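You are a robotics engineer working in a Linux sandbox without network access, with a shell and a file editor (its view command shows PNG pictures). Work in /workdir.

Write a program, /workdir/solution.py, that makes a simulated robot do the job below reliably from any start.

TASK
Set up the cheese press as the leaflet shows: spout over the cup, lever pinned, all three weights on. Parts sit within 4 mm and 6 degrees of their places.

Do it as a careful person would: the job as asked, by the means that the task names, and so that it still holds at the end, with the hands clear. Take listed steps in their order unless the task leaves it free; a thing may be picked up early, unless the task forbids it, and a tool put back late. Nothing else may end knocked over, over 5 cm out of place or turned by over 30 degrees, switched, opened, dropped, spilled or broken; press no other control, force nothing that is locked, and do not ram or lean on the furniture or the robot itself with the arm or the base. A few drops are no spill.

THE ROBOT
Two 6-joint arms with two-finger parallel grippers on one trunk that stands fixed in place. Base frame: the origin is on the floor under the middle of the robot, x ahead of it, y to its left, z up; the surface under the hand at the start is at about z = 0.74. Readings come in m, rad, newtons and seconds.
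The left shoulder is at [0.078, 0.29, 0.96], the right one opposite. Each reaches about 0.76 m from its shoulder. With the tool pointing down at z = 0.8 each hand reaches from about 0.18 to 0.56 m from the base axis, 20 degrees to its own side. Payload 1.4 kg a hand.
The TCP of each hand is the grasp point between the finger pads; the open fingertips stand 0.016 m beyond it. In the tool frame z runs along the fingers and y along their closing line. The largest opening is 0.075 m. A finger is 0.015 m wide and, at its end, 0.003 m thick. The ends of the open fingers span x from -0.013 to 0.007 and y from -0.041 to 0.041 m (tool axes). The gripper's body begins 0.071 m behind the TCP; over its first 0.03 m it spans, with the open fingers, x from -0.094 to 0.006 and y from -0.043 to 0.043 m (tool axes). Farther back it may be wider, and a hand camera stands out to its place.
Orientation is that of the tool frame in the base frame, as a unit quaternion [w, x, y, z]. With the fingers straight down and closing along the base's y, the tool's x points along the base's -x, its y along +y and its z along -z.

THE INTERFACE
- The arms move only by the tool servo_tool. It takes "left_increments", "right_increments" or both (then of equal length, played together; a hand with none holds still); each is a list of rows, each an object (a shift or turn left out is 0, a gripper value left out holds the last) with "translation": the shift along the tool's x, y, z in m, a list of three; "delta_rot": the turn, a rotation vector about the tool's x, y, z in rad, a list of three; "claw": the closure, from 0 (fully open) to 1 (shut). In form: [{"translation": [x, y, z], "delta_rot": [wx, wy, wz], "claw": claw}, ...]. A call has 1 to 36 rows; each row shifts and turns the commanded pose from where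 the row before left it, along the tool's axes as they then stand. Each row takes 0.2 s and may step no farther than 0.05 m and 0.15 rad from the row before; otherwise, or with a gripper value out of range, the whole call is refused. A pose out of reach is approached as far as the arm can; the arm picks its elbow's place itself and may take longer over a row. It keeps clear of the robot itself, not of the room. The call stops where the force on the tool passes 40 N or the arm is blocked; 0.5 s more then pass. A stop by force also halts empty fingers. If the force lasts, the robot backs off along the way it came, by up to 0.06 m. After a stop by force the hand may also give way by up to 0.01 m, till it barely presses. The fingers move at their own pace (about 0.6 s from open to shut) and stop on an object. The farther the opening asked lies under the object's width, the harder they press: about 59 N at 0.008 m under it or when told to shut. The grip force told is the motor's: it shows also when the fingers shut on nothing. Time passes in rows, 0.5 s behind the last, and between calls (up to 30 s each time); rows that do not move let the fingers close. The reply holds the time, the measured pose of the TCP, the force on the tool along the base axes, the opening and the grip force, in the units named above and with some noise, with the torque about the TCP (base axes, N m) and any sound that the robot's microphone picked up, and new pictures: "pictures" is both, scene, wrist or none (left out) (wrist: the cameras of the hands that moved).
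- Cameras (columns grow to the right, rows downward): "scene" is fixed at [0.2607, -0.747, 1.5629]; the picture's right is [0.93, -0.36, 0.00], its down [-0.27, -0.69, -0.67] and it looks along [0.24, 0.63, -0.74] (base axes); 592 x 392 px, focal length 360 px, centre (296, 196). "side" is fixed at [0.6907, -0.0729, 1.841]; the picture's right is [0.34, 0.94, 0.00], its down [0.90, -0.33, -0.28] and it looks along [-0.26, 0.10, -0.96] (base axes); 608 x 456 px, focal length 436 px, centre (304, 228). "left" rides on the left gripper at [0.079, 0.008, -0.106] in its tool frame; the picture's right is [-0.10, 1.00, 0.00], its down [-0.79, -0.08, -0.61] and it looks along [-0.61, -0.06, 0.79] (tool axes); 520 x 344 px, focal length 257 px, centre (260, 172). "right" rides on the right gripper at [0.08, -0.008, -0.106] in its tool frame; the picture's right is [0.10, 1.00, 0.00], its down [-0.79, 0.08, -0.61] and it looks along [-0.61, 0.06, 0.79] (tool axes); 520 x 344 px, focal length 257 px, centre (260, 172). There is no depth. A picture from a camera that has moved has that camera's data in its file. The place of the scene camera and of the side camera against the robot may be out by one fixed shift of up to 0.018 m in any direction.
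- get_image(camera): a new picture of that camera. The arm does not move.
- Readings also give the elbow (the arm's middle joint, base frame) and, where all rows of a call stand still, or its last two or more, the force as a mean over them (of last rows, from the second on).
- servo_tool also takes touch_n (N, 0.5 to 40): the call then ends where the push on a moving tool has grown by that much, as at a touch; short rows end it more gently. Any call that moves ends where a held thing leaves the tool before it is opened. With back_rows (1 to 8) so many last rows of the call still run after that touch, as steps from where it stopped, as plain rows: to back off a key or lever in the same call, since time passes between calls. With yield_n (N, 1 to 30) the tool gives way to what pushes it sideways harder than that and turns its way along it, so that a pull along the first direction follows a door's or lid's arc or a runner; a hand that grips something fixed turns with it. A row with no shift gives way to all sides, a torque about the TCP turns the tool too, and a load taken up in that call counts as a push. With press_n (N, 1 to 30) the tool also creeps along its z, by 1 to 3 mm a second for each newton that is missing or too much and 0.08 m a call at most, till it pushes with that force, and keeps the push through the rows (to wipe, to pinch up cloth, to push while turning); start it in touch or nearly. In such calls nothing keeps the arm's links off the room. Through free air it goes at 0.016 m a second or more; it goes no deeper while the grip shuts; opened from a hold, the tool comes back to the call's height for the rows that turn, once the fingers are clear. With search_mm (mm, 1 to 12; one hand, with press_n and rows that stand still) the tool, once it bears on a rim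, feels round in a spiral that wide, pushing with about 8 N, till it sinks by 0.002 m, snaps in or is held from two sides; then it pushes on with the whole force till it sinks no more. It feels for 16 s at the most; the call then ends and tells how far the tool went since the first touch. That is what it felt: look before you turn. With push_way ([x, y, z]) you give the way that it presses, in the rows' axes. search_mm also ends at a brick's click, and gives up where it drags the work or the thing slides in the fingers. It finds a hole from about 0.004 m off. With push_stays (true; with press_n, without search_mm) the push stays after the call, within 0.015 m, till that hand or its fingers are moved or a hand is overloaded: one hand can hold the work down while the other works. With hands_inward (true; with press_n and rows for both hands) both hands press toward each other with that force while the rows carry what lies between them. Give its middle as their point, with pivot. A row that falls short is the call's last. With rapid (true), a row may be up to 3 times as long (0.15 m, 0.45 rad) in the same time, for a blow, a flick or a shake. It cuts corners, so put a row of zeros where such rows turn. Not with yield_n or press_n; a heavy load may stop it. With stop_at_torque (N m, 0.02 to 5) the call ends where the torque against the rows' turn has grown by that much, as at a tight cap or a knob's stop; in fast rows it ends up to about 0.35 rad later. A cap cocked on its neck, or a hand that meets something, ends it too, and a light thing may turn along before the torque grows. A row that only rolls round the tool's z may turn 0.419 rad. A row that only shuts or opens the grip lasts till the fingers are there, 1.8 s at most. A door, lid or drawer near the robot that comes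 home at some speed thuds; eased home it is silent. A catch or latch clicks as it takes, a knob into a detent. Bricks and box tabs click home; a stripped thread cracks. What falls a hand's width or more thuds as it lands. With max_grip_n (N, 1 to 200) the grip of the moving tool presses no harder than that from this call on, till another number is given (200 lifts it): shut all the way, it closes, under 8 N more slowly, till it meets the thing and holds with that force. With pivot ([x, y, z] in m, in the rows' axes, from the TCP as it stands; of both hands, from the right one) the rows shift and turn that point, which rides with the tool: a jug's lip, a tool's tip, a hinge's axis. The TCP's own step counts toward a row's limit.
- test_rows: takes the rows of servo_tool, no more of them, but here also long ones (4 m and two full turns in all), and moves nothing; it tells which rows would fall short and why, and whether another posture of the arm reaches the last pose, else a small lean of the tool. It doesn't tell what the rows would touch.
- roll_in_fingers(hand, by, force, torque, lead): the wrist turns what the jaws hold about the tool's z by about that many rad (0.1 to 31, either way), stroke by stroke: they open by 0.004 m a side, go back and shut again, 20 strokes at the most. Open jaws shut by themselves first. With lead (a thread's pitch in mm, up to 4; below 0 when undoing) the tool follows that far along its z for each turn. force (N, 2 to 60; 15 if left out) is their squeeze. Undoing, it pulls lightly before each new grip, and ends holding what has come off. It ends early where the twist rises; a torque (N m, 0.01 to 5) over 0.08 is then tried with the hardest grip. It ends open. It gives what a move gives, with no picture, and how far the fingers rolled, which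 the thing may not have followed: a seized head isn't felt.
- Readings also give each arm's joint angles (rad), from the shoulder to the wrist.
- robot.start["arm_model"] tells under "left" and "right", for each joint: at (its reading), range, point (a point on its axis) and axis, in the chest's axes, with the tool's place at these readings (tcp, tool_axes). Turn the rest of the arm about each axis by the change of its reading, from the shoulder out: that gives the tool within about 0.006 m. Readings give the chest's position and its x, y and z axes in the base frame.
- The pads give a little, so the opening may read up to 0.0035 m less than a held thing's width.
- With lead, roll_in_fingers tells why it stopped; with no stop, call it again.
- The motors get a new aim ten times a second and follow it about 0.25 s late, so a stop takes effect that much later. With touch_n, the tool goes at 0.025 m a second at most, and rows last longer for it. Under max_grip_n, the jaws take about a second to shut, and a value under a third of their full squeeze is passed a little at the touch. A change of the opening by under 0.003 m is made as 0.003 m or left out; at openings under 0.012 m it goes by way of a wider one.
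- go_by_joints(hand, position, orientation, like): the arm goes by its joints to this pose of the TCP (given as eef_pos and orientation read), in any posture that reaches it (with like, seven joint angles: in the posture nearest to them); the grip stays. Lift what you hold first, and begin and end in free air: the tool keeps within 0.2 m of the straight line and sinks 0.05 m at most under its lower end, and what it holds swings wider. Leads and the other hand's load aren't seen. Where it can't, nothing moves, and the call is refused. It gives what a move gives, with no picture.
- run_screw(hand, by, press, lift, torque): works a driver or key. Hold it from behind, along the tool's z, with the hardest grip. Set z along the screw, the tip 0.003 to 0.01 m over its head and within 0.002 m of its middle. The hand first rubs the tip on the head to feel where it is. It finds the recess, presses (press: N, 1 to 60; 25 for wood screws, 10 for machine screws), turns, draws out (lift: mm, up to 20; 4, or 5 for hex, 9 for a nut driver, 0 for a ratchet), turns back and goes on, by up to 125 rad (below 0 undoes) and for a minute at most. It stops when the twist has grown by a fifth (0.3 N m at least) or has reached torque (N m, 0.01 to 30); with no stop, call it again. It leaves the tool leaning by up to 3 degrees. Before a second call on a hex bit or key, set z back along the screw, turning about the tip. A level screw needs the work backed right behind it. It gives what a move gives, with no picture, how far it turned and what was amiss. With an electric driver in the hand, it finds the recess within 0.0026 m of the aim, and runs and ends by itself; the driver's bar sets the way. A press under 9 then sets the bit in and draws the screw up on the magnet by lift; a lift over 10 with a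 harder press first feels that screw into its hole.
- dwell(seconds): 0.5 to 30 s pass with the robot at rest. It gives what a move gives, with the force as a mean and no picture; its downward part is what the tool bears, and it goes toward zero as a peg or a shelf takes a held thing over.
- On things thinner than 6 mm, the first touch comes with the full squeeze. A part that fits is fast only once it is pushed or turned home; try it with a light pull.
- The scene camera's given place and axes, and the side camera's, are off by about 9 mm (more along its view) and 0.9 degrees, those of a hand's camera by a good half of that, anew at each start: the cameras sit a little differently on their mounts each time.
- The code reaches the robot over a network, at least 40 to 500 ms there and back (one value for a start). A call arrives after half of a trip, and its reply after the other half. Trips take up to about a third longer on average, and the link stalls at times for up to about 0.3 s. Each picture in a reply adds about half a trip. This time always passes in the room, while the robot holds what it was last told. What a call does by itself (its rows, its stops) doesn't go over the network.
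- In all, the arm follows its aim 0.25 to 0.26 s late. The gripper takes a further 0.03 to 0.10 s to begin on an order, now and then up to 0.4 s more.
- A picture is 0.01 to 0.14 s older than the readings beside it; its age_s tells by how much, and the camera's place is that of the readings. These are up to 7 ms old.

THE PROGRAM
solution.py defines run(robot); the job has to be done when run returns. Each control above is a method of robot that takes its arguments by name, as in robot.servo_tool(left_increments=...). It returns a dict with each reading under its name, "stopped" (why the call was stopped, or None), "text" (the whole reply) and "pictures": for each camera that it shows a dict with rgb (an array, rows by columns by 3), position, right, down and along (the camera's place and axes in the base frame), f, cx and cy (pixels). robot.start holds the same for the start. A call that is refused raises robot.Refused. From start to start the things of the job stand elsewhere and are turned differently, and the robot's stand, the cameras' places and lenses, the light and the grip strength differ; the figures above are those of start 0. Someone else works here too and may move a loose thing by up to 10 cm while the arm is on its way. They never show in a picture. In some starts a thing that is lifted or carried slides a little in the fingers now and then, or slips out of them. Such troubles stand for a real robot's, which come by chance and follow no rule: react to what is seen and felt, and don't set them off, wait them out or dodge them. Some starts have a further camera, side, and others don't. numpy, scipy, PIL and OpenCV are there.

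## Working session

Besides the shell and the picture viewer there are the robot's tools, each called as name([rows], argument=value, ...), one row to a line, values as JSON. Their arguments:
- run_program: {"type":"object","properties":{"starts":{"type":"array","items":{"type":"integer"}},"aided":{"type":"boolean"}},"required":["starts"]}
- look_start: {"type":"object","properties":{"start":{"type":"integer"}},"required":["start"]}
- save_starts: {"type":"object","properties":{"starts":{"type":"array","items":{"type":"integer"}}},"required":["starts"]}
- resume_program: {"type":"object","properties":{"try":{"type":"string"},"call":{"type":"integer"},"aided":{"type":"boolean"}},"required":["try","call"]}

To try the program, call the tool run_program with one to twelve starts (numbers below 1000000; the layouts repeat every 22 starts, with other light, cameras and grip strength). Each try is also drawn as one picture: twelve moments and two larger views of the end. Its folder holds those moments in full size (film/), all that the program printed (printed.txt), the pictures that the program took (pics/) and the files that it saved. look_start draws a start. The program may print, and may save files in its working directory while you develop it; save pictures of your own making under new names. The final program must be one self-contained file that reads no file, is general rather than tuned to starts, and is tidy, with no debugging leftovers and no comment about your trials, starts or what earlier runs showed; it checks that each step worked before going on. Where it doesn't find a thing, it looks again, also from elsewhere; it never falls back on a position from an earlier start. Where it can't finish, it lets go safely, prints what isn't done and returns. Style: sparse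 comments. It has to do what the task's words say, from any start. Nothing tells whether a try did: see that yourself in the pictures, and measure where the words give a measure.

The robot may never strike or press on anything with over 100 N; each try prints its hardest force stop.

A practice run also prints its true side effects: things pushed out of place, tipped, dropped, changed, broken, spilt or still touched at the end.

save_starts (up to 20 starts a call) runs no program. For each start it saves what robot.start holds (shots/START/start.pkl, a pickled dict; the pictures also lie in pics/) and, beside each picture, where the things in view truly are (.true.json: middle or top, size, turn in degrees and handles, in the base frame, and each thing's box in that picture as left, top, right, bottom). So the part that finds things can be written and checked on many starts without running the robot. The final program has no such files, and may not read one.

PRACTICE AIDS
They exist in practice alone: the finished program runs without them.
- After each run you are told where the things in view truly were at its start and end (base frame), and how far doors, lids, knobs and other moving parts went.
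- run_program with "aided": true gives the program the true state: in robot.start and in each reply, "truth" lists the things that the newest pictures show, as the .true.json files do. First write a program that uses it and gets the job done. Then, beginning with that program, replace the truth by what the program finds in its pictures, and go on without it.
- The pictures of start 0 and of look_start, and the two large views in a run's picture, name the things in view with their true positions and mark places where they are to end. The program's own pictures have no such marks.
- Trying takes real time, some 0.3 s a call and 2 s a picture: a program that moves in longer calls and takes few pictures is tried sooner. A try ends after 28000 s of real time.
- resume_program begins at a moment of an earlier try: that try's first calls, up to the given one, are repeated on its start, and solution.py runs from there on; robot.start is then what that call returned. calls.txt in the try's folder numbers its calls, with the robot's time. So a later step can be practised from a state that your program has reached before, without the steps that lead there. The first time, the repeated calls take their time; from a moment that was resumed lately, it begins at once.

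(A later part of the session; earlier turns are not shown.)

```bash
cd /workdir && export OMP_NUM_THREADS=1 OPENBLAS_NUM_THREADS=1 && cat t_survey.py; cat rp.py; grep -n "look" runs/017_start117/log.txt | head -12 | cut -c1-100; grep -E "find|SEEK" runs/017_start131/log.txt | cut -c1-150
```

```text
"""t_survey.py RUN_startS..: replays the survey of a dev run with the present source; doubtful finds against the truth"""
import rp, sys, io, os, numpy as np, time
def go(d):
    truth = {}
    for r in rp.records(d):
        if r[0] > 43: break
        if r[1] != 'look':
            for t in r[3].get('truth') or []: truth[t['name'], round(t['centre'][0], 2), round(t['centre'][1], 2)] = t
    def prep(g):
        exec(os.environ.get('PATCH', ''), g)
        def stop(*a, **k): raise rp.End
        g['Pilot'].seek = g['Job'].assemble = stop
        g['Pilot'].view_from = lambda j, arm, *a, **k: j.grip(arm, .075) or True
        g['Pilot'].travel = lambda j, arm, *a, **k: j.servo({arm: [arm.command]})
    t0 = time.process_time(); g, job = rp.replay(d, 0, 43, False, prep); w = job.world; out = []
    base = next(np.array(t['centre']) for t in truth.values() if 'base' in t['name'])
    for t in w.things.values():
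        c = [x for x in truth.values() if g['_NAME'].get(x['name']) == t.kind]
        if not t.known: out.append('%s NOT FOUND %s' % (t.name, sorted(t.debug)[::-1][:2])); continue
        tilt = np.degrees(np.arccos(min(1, t.pose[2, 2])))
        if not c: out += ['%s tilt %.0f' % (t.name, tilt)] * bool(tilt > 3); continue
        x = min(c, key=lambda x: np.linalg.norm(t.middle - x['centre'])); e = np.linalg.norm(t.middle - x['centre'] - w.base.middle + base) * 1e3
        if e > 6 or abs(tilt - x['tilt']) > 3 and t.kind != 'pin' or max(t.debug)[0] < 1: out.append('%s err %.0f tilt %.0f/%d %s' % (t.name, e, tilt, x['tilt'], max(t.debug)))
    print(d, '%.0fs' % (time.process_time() - t0), ' | '.join(out), flush=True)
    return g, job
if __name__ == '__main__':
    for d in sys.argv[1:]: go(d)
"""replay(run, ck, upto, old=True): feeds a dev run's logged replies to the program again; gives (globals, job). Log: TMP/log.txt"""
import sys, os, glob, pickle, types, cv2, numpy as np
from PIL import Image
TMP = os.environ.get('RP', '/tmp/rp')
def records(d):
    f = open(f'/workdir/runs/{d}/log.pkl', 'rb')
    while True:
        try: yield pickle.load(f)
        except Exception: return
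class End(SystemExit): pass
def replay(d, ck, upto, old=True, prep=None):
    pngs = sorted(p for p in glob.glob(f'/workdir/runs/{d}/pics/*.png') if '/000_' not in p)
    pngs.sort(key=lambda p: int(os.path.basename(p).split('_')[0]))
    calls, k = {}, 0
    for r in records(d):
        if r[1] == 'start': start = r[3]
        elif r[1] != 'look':
            calls[r[0]] = r[1:] + (k,); k += r[1] == 'get_image'
    pngs = pngs[len(pngs) - k:]
    src = open(f'/workdir/runs/{d}/solution.py').read() if old else ''.join(open(f).read() for f in sorted(glob.glob('/workdir/src/*.py'))) + open('/workdir/dev/hooks.py').read()
    os.makedirs(TMP, exist_ok=True); os.chdir(TMP); open('sol.py', 'w').write(src)
    M = types.ModuleType('sol'); sys.modules['sol'] = M; g = M.__dict__; exec(compile(src, TMP + '/sol.py', 'exec'), g)
    class Robot:
        class Refused(Exception): pass
        def __getattr__(s, name):
            def call(**kw):
                n = g['_tap'].n + 1
                for key, rows in kw.items():
                    for i, row in enumerate(rows if key.endswith('increments') else ()):
                        if np.linalg.norm(row.get('translation', 0)) > .05 or np.linalg.norm(row.get('delta_rot', 0)) > .15: print('REFUSED', n, i, row); raise s.Refused('row')
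                if n > upto or n not in calls or calls[n][0] != name or name == 'get_image' and calls[n][1] != kw:
                    s.pending = name, kw; print('replay ends before', n, name); raise End
                r = calls[n][2]
                if name == 'get_image': r = {**r, 'pictures': {c: {**p, 'rgb': np.array(Image.open(pngs[calls[n][3]]).convert('RGB'))} for c, p in r['pictures'].items()}}
                return r
            return call
    robot = Robot(); robot.start = start
    tap = g['Tap'](robot); g['LIMIT'] = 1e9
    if prep: prep(g)
    try:
        if ck:
            tap.n, job = g['_U'](open(glob.glob(f'/workdir/runs/{d}/ck_{ck}_*')[0], 'rb')).load()
            job.robot, job.views = tap, []
            for a in job.world.arms: a.__dict__.setdefault('drag', np.zeros(6))
            if job.world.things['cup'].fitted: g['Job'].clear_the_way = lambda j: None
        else:
            job = g['Job'](tap); job.survey()
        job.assemble()
    except End: pass
    except g['Trouble'] as e: print('Trouble', e)
    return g, job
if __name__ == '__main__':
    replay(sys.argv[1], int(sys.argv[2]), int(sys.argv[3]), len(sys.argv) < 5); os.system('cut -c1-200 ' + TMP + '/log.txt | tail -40')
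10:  13   36.8     look r bas:81(6.0 -6.2 -0.0) 
12:  15   39.5     look r bas:85(6.1 -6.3 -0.0) 
14:  17   42.5     look r  
16:  19   45.4     look r  
18:  21   48.8     look r  
27:  34   81.5     look l bas:84(1.0 -2.1 -0.1) 
29:  36   85.2     look l bas:84(1.0 -2.1 -0.0) 
31:  38   87.8     look l bas:84(0.8 -2.2 -0.0) 
33:  40   91.6     look l bas:86(0.8 -2.2 -0.0) 
35:  42   94.3     look l bas:87(0.9 -2.2 -0.0) 
55:  45  128.8     look l bas:81(2.8 -3.4 0.0) cup:64(1.8 -4.2 -0.1) pan:67(1.8 -3.2 -0.4) fol:77(2.
58:  47  135.4     look l bas:85(2.7 -3.8 0.0) cup:64(1.9 -4.4 -0.2) fol:81(1.9 -4.6 -0.4) bar:85(3.
   3    7.7   find base True [511.9  10.7 844. ] tilt 0 (2.9 -5.3 -0.0) 1.27/0.78 
  43  116.7   find leaflet False [  0.   77.5 132. ] tilt 0  0.78/0.26 
  43  116.7   find bar True [ 359.  -320.2  749. ] tilt 0 (2.0 -1.2 0.0) 1.39/0.81 
  43  116.7   find mold True [642.  296.  769.4] tilt 0 (1.0 -5.0 -0.6) 1.37/0.86 
  43  116.7   find pan False [  0.  -20.    9.6] tilt 0  0.95/0.21 0.93/0.30 0.93/0.29 [6.5s]
  43  116.7   find follower True [295.9 -62.1 756.6] tilt 0 (-1.1 -2.1 -0.4) 1.31/0.75 
  43  116.7   find lever True [ 438.4 -379.4  750. ] tilt 0 (1.4 -1.4 0.0) 1.42/0.87 
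  43  116.7   find rack True [ 532.1 -317.1  752.5] tilt 0  1.32/0.78 
  43  116.7   find post True [ 596.5 -202.6  831. ] tilt 0 (2.5 -6.6 -0.0) 1.02/0.48 
  43  116.7   find cup True [317.9 135.4 756.9] tilt 0 (-2.1 -0.6 -0.1) 1.20/0.62 
  43  116.7   find weight 1 True [ 260.5 -370.6  747.5] tilt 0 (0.5 -3.6 -0.5) 1.39/0.94 
  43  116.7   find weight 2 True [ 278.1 -227.2  747.5] tilt 0 (1.1 -2.2 -0.5) 1.33/0.93 
  43  116.7   find weight 3 True [ 246.2 -520.2  747.5] tilt 0 (3.2 -6.2 -0.5) 1.24/0.97 
  43  116.7   find plunger True [ 576.9 -396.2  780. ] tilt 0 (2.9 -0.2 0.0) 1.03/0.61 
  43  116.7   find pin True [ 376.8 -162.9  749. ] tilt 0 (-0.2 -1.9 0.0) 1.40/0.64 
  43  116.7   find spindle True [ 360.7 -490.8  780. ] tilt 0 (2.7 -2.8 0.0) 1.37/0.75 
  43  116.7   find leaflet False [  0.   77.5 132. ] tilt 0  0.78/0.26 [1.5s]
  43  116.7   find pan False [  0.  -20.    9.6] tilt 0  1.00/0.28 
  43  116.7   SEEK leaflet
  45  145.9   find leaflet True [737.2 -18.4 874.2] tilt 0  1.37/0.93 
  45  145.9   SEEK pan
  47  152.7   find pan True [335.2 341.4 749.6] tilt 0 (0.2 -2.6 -0.4) 1.52/0.77 
```

```bash
cd /workdir && ls && wc -l src/*.py
```

```text
S.py
build.py
dev
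dv.py
ed.py
ev
ev.sh
ev_pic.py
ev_rec.py
ev_run.py
ev_show.py
ev_slip.py
ex
lf.sh
lg.sh
lv.py
mont.py
pics
pl.py
rl.py
rp.py
runs
shots
solution.py
src
start0
t_all.py
t_cam.py
t_crop.py
t_dbg.py
t_drop.py
t_err.py
t_err2.py
t_find.py
t_fing.py
t_fric.py
t_lab.py
t_mock.py
t_pin.py
t_plan.py
t_rough.py
t_smoke.py
t_stiff.py
t_stiff2.py
t_survey.py
t_track.py
t_x.py
tl.py
v
   173 src/a_geometry.py
   249 src/b_shapes.py
   247 src/c_world.py
    40 src/d_body.py
   322 src/e_vision.py
   257 src/f_search.py
   134 src/g_room.py
   225 src/h_plan.py
   266 src/i_pilot.py
   531 src/j_job.py
  2444 total
```

```bash
cd /workdir && cat src/a_geometry.py src/b_shapes.py
```

```text
"""Assembles the cheese press with two arms, guided by the hand cameras."""
import functools
import itertools
import math
from collections import namedtuple
from contextlib import suppress

import cv2
import numpy as np
from scipy.linalg import block_diag
from scipy.sparse.csgraph import dijkstra
from scipy.spatial import ConvexHull
from scipy.spatial.distance import cdist
from scipy.spatial.transform import Rotation

MM = 1e-3
DEG = math.pi / 180
TABLE = 0.74
UP = np.array([0.0, 0.0, 1.0])
EYE = np.eye(4)
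norm = np.linalg.norm


class Trouble(Exception):
    """A step did not work out."""


# ---------------------------------------------------------------- geometry

def rot(axis, angle):
    """Poses that turn about a coordinate axis; angle may be an array."""
    angle = np.asarray(angle, float)
    T = np.zeros(angle.shape + (4, 4))
    a, b = (axis + 1) % 3, (axis + 2) % 3
    T[..., axis, axis] = T[..., 3, 3] = 1
    T[..., a, a] = T[..., b, b] = np.cos(angle)
    T[..., b, a] = np.sin(angle)
    T[..., a, b] = -T[..., b, a]
    return T


def pose(p=(0, 0, 0), R=None):
    p = np.asarray(p, float)
    R = np.eye(3) if R is None else R
    T = np.zeros(np.broadcast_shapes(p.shape[:-1], R.shape[:-2]) + (4, 4))
    T[..., :3, :3], T[..., :3, 3], T[..., 3, 3] = R, p, 1
    return T


def shift(x=0.0, y=0.0, z=0.0):
    return pose((x * MM, y * MM, z * MM))


def inv(T):
    R = np.swapaxes(T[..., :3, :3], -1, -2)
    return pose(-(R @ T[..., :3, 3:])[..., 0], R)


def apply(T, P):
    if T.ndim == 2:
        return P @ T[:3, :3].T + T[:3, 3]
    return P @ np.swapaxes(T[..., :3, :3], -1, -2) + T[..., None, :3, 3]


def nudge(twist):
    twist = np.asarray(twist, float)
    return pose(twist[..., :3], Rotation.from_rotvec(twist[..., 3:].copy()).as_matrix())


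def twist_of(T):
    return np.concatenate([T[..., :3, 3], Rotation.from_matrix(T[..., :3, :3].copy()).as_rotvec()], -1)


def turn_of(T):
    return np.arccos(np.clip((T[..., 0, 0] + T[..., 1, 1] + T[..., 2, 2] - 1) / 2, -1, 1))


def skew(v):
    K = np.zeros(np.shape(v)[:-1] + (3, 3))
    K[..., 0, 1], K[..., 0, 2], K[..., 1, 2] = -v[..., 2], v[..., 1], -v[..., 0]
    return K - np.swapaxes(K, -1, -2)


def adjoint(T):
    A = np.zeros((6, 6))
    A[:3, :3] = A[3:, 3:] = T[:3, :3]
    A[:3, 3:] = skew(T[:3, 3]) @ T[:3, :3]
    return A


def unit(v):
    return v / (norm(v, axis=-1, keepdims=True) + 1e-12)


def grid(*axes):
    return np.stack(np.meshgrid(*axes, indexing='ij'), -1).reshape(-1, len(axes)).astype(float)


def between(A, B, n):
    """Poses on the straight way from A to B, without A."""
    return A @ nudge(np.outer(np.arange(1, n + 1) / n, twist_of(inv(A) @ B)))


# -------------------------------------------------------------- kinematics

HALF = math.pi / 2
LOW = np.array([-2.583, -1.536, 0.24, -1.536, 0.035, -2.059])
HIGH = np.array([3.019, 2.059, 3.054, 1.536, 3.107, 2.059])
UPPER, FORE, BEND, DROP = 0.264, math.hypot(0.245, 0.06), math.atan2(0.245, 0.06), 0.074
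DOWN = rot(1, math.pi)
FLANGE = DOWN @ shift(44, 0, 166.3)


def heading(yaw, pitch, roll=0.0):
    """A tool pointing down, pitched forward and yawed, then rolled about its fingers; in degrees."""
    return rot(2, yaw * DEG) @ rot(1, -pitch * DEG) @ DOWN @ rot(2, roll * DEG)


def chain(side, q):
    """The six link frames and the tool frame."""
    q = np.moveaxis(np.asarray(q, float), -1, 0)
    steps = [(shift(60, -300 * side, 960), rot(2, side * q[0])), (shift(20), rot(1, q[1])),
             (shift(z=264), rot(1, q[2] - HALF)), (shift(245, 0, 60), rot(1, q[3] - HALF)),
             (shift(z=-74), rot(0, -side * (q[4] - HALF))), (EYE, rot(2, -side * q[5]))]
    frames, T = [], EYE
    for offset, turn in steps:
        T = T @ offset @ turn
        frames.append(T)
    return frames + [T @ FLANGE]


def joints_for(side, T):
    """Inverse kinematics; toward a pose that is too far away, the arm is all but stretched."""
    W = T @ inv(FLANGE)
    w = W[..., :3, 3] - [0.06, -0.3 * side, 0.96]
    azimuth = np.arctan2(w[..., 1], w[..., 0])
    M = rot(2, -azimuth)[..., :3, :3] @ W[..., :3, :3]
    sway = np.arcsin(np.clip(-M[..., 1, 2], -1, 1))
    pitch = np.arctan2(M[..., 0, 2], M[..., 2, 2])
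    roll = np.arctan2(M[..., 1, 0], M[..., 1, 1])
    r = np.hypot(w[..., 0], w[..., 1]) - 0.02 + DROP * np.sin(pitch)
    z = w[..., 2] + DROP * np.cos(pitch)
    k = np.clip((r * r + z * z - UPPER ** 2 - FORE ** 2) / (2 * UPPER * FORE), -0.99, 0.986)
    fold = np.arccos(k)
    shoulder = np.arctan2(r, z) - np.arctan2(FORE * np.sin(fold), UPPER + FORE * k)
    elbow = fold - BEND + HALF
    return np.stack([side * azimuth, shoulder, elbow, pitch - shoulder - elbow + math.pi,
                     HALF - side * sway, -side * roll], -1)


def hinges(side):
    return zip((2, 1, 1, 1, 0, 2), (side, 1, 1, 1, -side, -side))


def jacobian(side, frames):
    """Twist of the tool, in its own frame, for each joint."""
    back = inv(frames[6])
    return np.stack([sign * adjoint(back @ T)[:, 3 + axis] for T, (axis, sign) in zip(frames, hinges(side))], 1)


def twisting(side, frames, force, point, link=6):
    """The torque that a force at a point of some link puts on each joint."""
    at = frames[link][..., :3, :] @ np.r_[point, 1]
    return np.stack([(j <= link) * sign * (np.cross(at - T[..., :3, 3], force) * T[..., :3, axis]).sum(-1)
                     for j, (T, (axis, sign)) in enumerate(zip(frames, hinges(side)))], -1)


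def slack(q):
    """Distance from the nearest joint limit or singular posture."""
    room = np.minimum(q - LOW, HIGH - q) - [0, 0, 0.21, 0, 0.2, 0]
    ahead = UPPER * np.sin(q[..., 1]) - FORE * np.cos(q[..., 1] + q[..., 2] + BEND) + DROP * np.sin(q[..., 1:4].sum(-1))
    return np.nan_to_num(np.minimum(room.min(-1), 5 * (ahead - 0.03)), nan=-1.0)


# ------------------------------------------------------------ shapes, in mm

GREEN, PALE, RED, BRASS, BLACK, WHITE, BLUE, DARK, HIDDEN, STEEL = range(10)
STEP = 2.5 * MM
ALONG_Y = rot(0, -HALF)


def stations(a, b):
    n = max(2, int(norm(b - a) / STEP))
    return a + np.outer((np.arange(n) + 0.5) / n, b - a)


def edge_rows(P, *vectors):
    """Edge samples: point, tangent and the normals of the two faces that meet there."""
    return np.stack(np.broadcast_arrays(P, *vectors), 1)


class Solid:
    cuts = ()

    def minus(self, *cuts):
        self.cuts = cuts
        for cut in cuts:
            self.rows = np.r_[self.rows, cut.rows]
            cut.open_to(self.corners)
        return self

    def distance(self, P):
        return np.maximum.reduce([self.depth(P)] + [-cut.depth(P) for cut in self.cuts])

    def outline(self, eye):
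        return []


class Block(Solid):
    """The convex hull of some corners."""

    def __init__(self, corners, tint=None):
        self.corners, self.tint = np.asarray(corners, float) * MM, tint
        planes = ConvexHull(self.corners).equations
        planes = planes[np.unique(planes.round(6) + 0.0, axis=0, return_index=True)[1]]
        self.normals, self.offsets = planes[:, :3], planes[:, 3]
        on, rows = np.abs(self.corners @ self.normals.T + self.offsets) < 1e-6, []
        for a, b in itertools.combinations(range(len(planes)), 2):
            ends = self.corners[on[:, a] & on[:, b]]
            if len(ends) > 1:
                rows.append(edge_rows(stations(ends[0], ends[-1]), unit(ends[-1] - ends[0]), *self.normals[[a, b]]))
        self.rows = np.concatenate(rows)

    def open_to(self, corners):
        self.offsets = self.offsets - ((corners @ self.normals.T + self.offsets).max(0) < 1e-6)

    def depth(self, P):
        return (self.normals @ P.T + self.offsets[:, None]).max(0)

    def span(self, P, D, grow):
        rate = self.normals @ D.T
        rate[np.abs(rate) < 1e-9] = 1e-9
        t = (grow - self.offsets[:, None] - self.normals @ P.T) / rate
        return np.where(rate < 0, t, -9).max(0), np.where(rate > 0, t, 9).min(0)


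class Round(Solid):
    """A convex solid of revolution with the profile [(radius, height), ...]."""

    def __init__(self, profile, tint=None, at=EYE):
        self.profile, self.tint, self.at, self.back = np.array(profile, float) * MM, tint, at, inv(at)
        run = unit(np.diff(self.profile, axis=0))
        self.normals = np.r_[[[0, -1]], np.c_[run[:, 1], -run[:, 0]], [[0, 1]]]
        self.offsets = -(self.normals * np.r_[self.profile[:1], self.profile]).sum(1)
        widest, rows = self.profile[:, 0].max(), []
        self.corners = apply(at, grid((-widest, widest), (-widest, widest), self.profile[[0, -1], 1]))
        for (r, z), below, above in zip(self.profile, self.normals, self.normals[1:]):
            out = rot(2, np.linspace(0, 2 * math.pi, max(14, int(6.3 * r / STEP)), endpoint=False))[:, :3, 0]
            rows.append(edge_rows(r * out + z * UP, np.cross(UP, out),
                                  below[0] * out + below[1] * UP, above[0] * out + above[1] * UP))
        self.rows = self.placed(np.concatenate(rows))

    def placed(self, rows):
        rows = rows @ self.at[:3, :3].T
        rows[:, 0] += self.at[:3, 3]
        return rows

    def open_to(self, corners):
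        z = apply(self.back, corners)[:, 2]
        self.offsets[0] -= z.min() > self.offsets[0] - 1e-6
        self.offsets[-1] -= z.max() < 1e-6 - self.offsets[-1]

    def depth(self, P):
        Q = apply(self.back, P)
        return (self.normals @ [np.hypot(Q[:, 0], Q[:, 1]), Q[:, 2]] + self.offsets[:, None]).max(0)

    def span(self, P, D, grow):
        Q, D = apply(self.back, P), D @ self.at[:3, :3]
        radius = self.profile[:, 0].min() + grow
        a = (D[:, :2] ** 2).sum(1) + 1e-12
        b = (Q[:, :2] * D[:, :2]).sum(1)
        square = b * b - a * ((Q[:, :2] ** 2).sum(1) - radius ** 2)
        root = np.sqrt(np.maximum(square, 0))
        rise = np.where(np.abs(D[:, 2]) < 1e-9, 1e-9, D[:, 2])
        u, v = (self.offsets[0] - grow - Q[:, 2]) / rise, (grow - self.offsets[-1] - Q[:, 2]) / rise
        return (np.where(square > 0, np.maximum((-b - root) / a, np.minimum(u, v)), 9),
                np.minimum((root - b) / a, np.maximum(u, v)))

    def outline(self, eye):
        e = apply(self.back, eye)
        for (r0, z0), (r1, z1), (nr, nz) in zip(self.profile, self.profile[1:], self.normals[1:]):
            cos = (nr * r0 + nz * (z0 - e[2])) / (nr * math.hypot(e[0], e[1]) + 1e-9)
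            if abs(cos) < 1 and z1 - z0 > 2.5 * MM:
                for angle in math.atan2(e[1], e[0]) + np.array([-1, 1]) * math.acos(cos):
                    out = np.array([math.cos(angle), math.sin(angle), 0])
                    a, b, n = r0 * out + z0 * UP, r1 * out + z1 * UP, nr * out + nz * UP
                    yield self.placed(edge_rows(stations(a, b), unit(b - a), n, n))


def extent(v):
    return (-v, v) if np.isscalar(v) else v


def box(x, y, z, tint=None, bevel=0.0):
    x, y, z = extent(x), extent(y), extent(z)
    if not bevel:
        return Block(grid(x, y, z), tint)
    top = grid((x[0] + bevel, x[1] - bevel), (y[0] + bevel, y[1] - bevel), z[1:])
    return Block(np.r_[grid(x, y, (z[0], z[1] - bevel)), top], tint)


def rod(radius, z, tint=None, at=EYE, bevel=(0, 0)):
    (z0, z1), (b0, b1) = extent(z), bevel
    sides = [(radius, z0 + b0), (radius, z1 - b1)]
    return Round([(radius - b0, z0)] * bool(b0) + sides + [(radius - b1, z1)] * bool(b1), tint, at)


def scatter(P, n):
    """Picks points so that each is as far as can be from those before it."""
    order, gaps = [0], norm(P - P[0], axis=1)
    for _ in range(n - 1):
        order.append(gaps.argmax())
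        gaps = np.minimum(gaps, norm(P - P[order[-1]], axis=1))
    return P[order]


class Shape:
    """A union of solids, with its edges and with points in and around it."""

    def __init__(self, *solids):
        self.solids = solids
        corners = np.concatenate([s.corners for s in solids])
        self.low, self.high = corners.min(0), corners.max(0)
        self.middle, self.radius = (self.low + self.high) / 2, norm(self.high - self.low) / 2
        self.upright = pose(-self.low[2] * UP)
        self.find_edges()
        P = np.random.default_rng(0).uniform(self.low - 8 * MM, self.high + 8 * MM, (30000, 3))
        d = self.distance(P)
        self.centre = P[d < 0].mean(0)
        self.skin = scatter(P[(d < -0.3 * MM) & (d > -3 * MM)][:1500], 300)
        self.tints = np.array([s.tint for s in solids])[np.argmin([s.distance(self.skin) for s in solids], 0)]
        self.halo = scatter(P[(d > 4.5 * MM) & (d < 8 * MM)][:1500], 150)
        P = np.r_[self.edges[self.convex, 0], self.skin]
        self.probes = P[np.unique(np.round(P / max(5 * MM, self.radius / 14)), axis=0, return_index=True)[1]]

    def distance(self, P):
        return np.minimum.reduce([s.distance(P) for s in self.solids])

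    def find_edges(self):
        E = np.concatenate([s.rows for s in self.solids])
        E = E[np.sort(np.unique(np.round(E[:, 0] / 2e-4 + 0.123), axis=0, return_index=True)[1])]
        signs = grid((-1, 1), (-1, 1))
        around = E[:, :1] + 5e-5 * signs @ np.linalg.pinv(E[:, 2:]).transpose(0, 2, 1)
        inside = (self.distance(around.reshape(-1, 3)) < 0).reshape(-1, 4)
        convex, concave = inside.sum(1) == 1, inside.sum(1) == 3
        E[:, 2:] *= np.where(convex[:, None], -signs[inside.argmax(1)], signs[inside.argmin(1)])[:, :, None]
        self.edges, self.convex = E[convex | concave], convex[convex | concave]
        self.sharp = (self.edges[:, 2] * self.edges[:, 3]).sum(1) < 0.5

    def hides(self, P, eye, grow=-0.2 * MM):
        """Whether the shape stands between each point and the eye."""
        length = norm(eye - P, axis=1)
        D = (eye - P) / length[:, None]
        hidden = np.zeros(len(P), bool)
        for solid in self.solids:
            enter, leave = solid.span(P, D, grow)
            enter, leave = np.maximum(enter, 1.0 * MM), np.minimum(leave, length)
            hit = leave > enter
            for cut in solid.cuts if hit.any() else ():
                a, b = cut.span(P, D, 0.2 * MM)
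                hit &= (a > enter) | (b < leave)
            hidden |= hit
        return hidden

    def features(self, eye):
        """Edge samples that face the eye: rows, how much each counts, and which are on the outline."""
        facing = (self.edges[:, 2:] * unit(eye - self.edges[:, :1])).sum(2)
        rim = self.convex & (facing[:, 0] * facing[:, 1] < 0)
        use = rim | self.sharp & (facing.min(1) > 0.12)
        weight = np.where(rim, 1.0, np.where(self.convex, 0.6, 0.25))
        rows = np.concatenate([self.edges[use]] + [r for s in self.solids for r in s.outline(eye)])
        more = len(rows) - use.sum()
        return rows, np.r_[weight[use], np.ones(more)], np.r_[rim[use], np.ones(more, bool)]


def fork(x, floor, top, tint, hole=None):
    prongs = [box((x - 11, x + 11), y, (floor, top), tint, bevel=2) for y in ((-17, -7.5), (7.5, 17))]
    return [p.minus(rod(4.4, y, at=shift(x, 0, hole) @ ALONG_Y)) if hole else p
            for p, y in zip(prongs, ((-17, -7.5), (7.5, 17)))]


def studs(offset, radius, z, tint):
    return [rod(radius, z, tint, shift(x, y), (0, 1.5)) for x, y in grid((-offset, offset), (-offset, offset))]


def make_shapes():
    hexagon = [(10.6 * math.sin(a), y, 10.6 * math.cos(a)) for a in np.arange(6) * 60 * DEG for y in (-33, -9)]
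    return {
        'base': Shape(
            box(135, 80, (18, 47.6), PALE).minus(box((78.25, 101.75), 17.7, (24, 47.6))),
            box((-107, -73), 23, (47.6, 139.7), PALE), box((-101, -79), 17, (139.7, 166), PALE),
            *fork(-90, 166, 208, PALE, hole=187), *studs(46.2, 4, (47.6, 54.6), BRASS),
            box((-129.5, -94.5), 85, (0, 18), RED), box((94.5, 129.5), 85, (0, 18), RED),
            box(36, (-148, -70), (0, 5.5), RED),
            rod(31.5, (5.5, 9.7), BRASS, shift(0, -113)).minus(rod(27.3, (5.5, 9.7), at=shift(0, -113)))),
        'cup': Shape(Round([(25, 0), (27, 33.7)], BLUE).minus(Round([(23.3, 5), (25, 33.7)]))),
        'pan': Shape(
            rod(60.3, (0, 19.1), STEEL).minus(rod(58, (2.9, 19.1))),
            box(10, (-100.3, -59), (2, 11), STEEL).minus(box(8.5, (-100.3, -59), (3.5, 11))),
            *studs(34.2, 3, (2.9, 9), STEEL)),
        'mold': Shape(rod(44.3, (0, 58.8), WHITE).minus(rod(41.3, (37.3, 58.8)))),
        'follower': Shape(rod(38.1, (0, 11.8), RED), rod(15.9, (11.8, 33.2), RED)),
        'post': Shape(box(11, 17, (0, 23), PALE), box(17, 23, (23, 114.5), PALE),
                      box(11, 17, (114.5, 146.4), PALE), *fork(0, 146.4, 182, PALE)),
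        'bar': Shape(box(118, 26, (0, 18), PALE).minus(
            box(10.7, 10.7, (0, 18)), box((-101.8, -78.2), 17.9, (0, 18)), box((78.2, 101.8), 17.9, (0, 18)))),
        'plunger': Shape(box(10, 10, (0, 44), RED), box(11, 17, (44, 53.7), RED), *fork(0, 53.7, 80, RED)),
        'lever': Shape(box(163, 7, (0, 20), RED).minus(
            rod(4.4, 7, at=shift(-146, 0, 10) @ ALONG_Y), rod(4.5, (0, 20), at=shift(145)))),
        'pin': Shape(Block(hexagon, BRASS), rod(3.9, (-9, 33), BRASS, ALONG_Y, (0, 1.5))),
        'spindle': Shape(rod(3.8, (0, 19), BRASS), rod(20, (19, 22), BRASS), rod(4.3, (22, 80), BRASS, bevel=(0, 1.5))),
        'weight': Shape(rod(26, (0, 15), BLACK, bevel=(1, 1)).minus(rod(6, (0, 15)))),
        'rack': Shape(box(96, 33, (0, 25), DARK).minus(
            box((-80, -55), 18, (2, 25)), box((-17, 6), 11.5, (2, 25)), rod(4.5, (2, 25), at=shift(62)))),
        'leaflet': Shape(Block([(x, y + t, z) for x in (-210, 210) for y, z in ((0, 0), (151, 264)) for t in (0, 4)], WHITE)),
    }


SHAPES = make_shapes()
SHAPES['pin'].upright = shift(z=9)
SHAPES['leaflet'].halo = np.random.default_rng(0).uniform((-0.22, -0.03, 0.001), (0.22, -0.004, 0.002), (300, 3))
```

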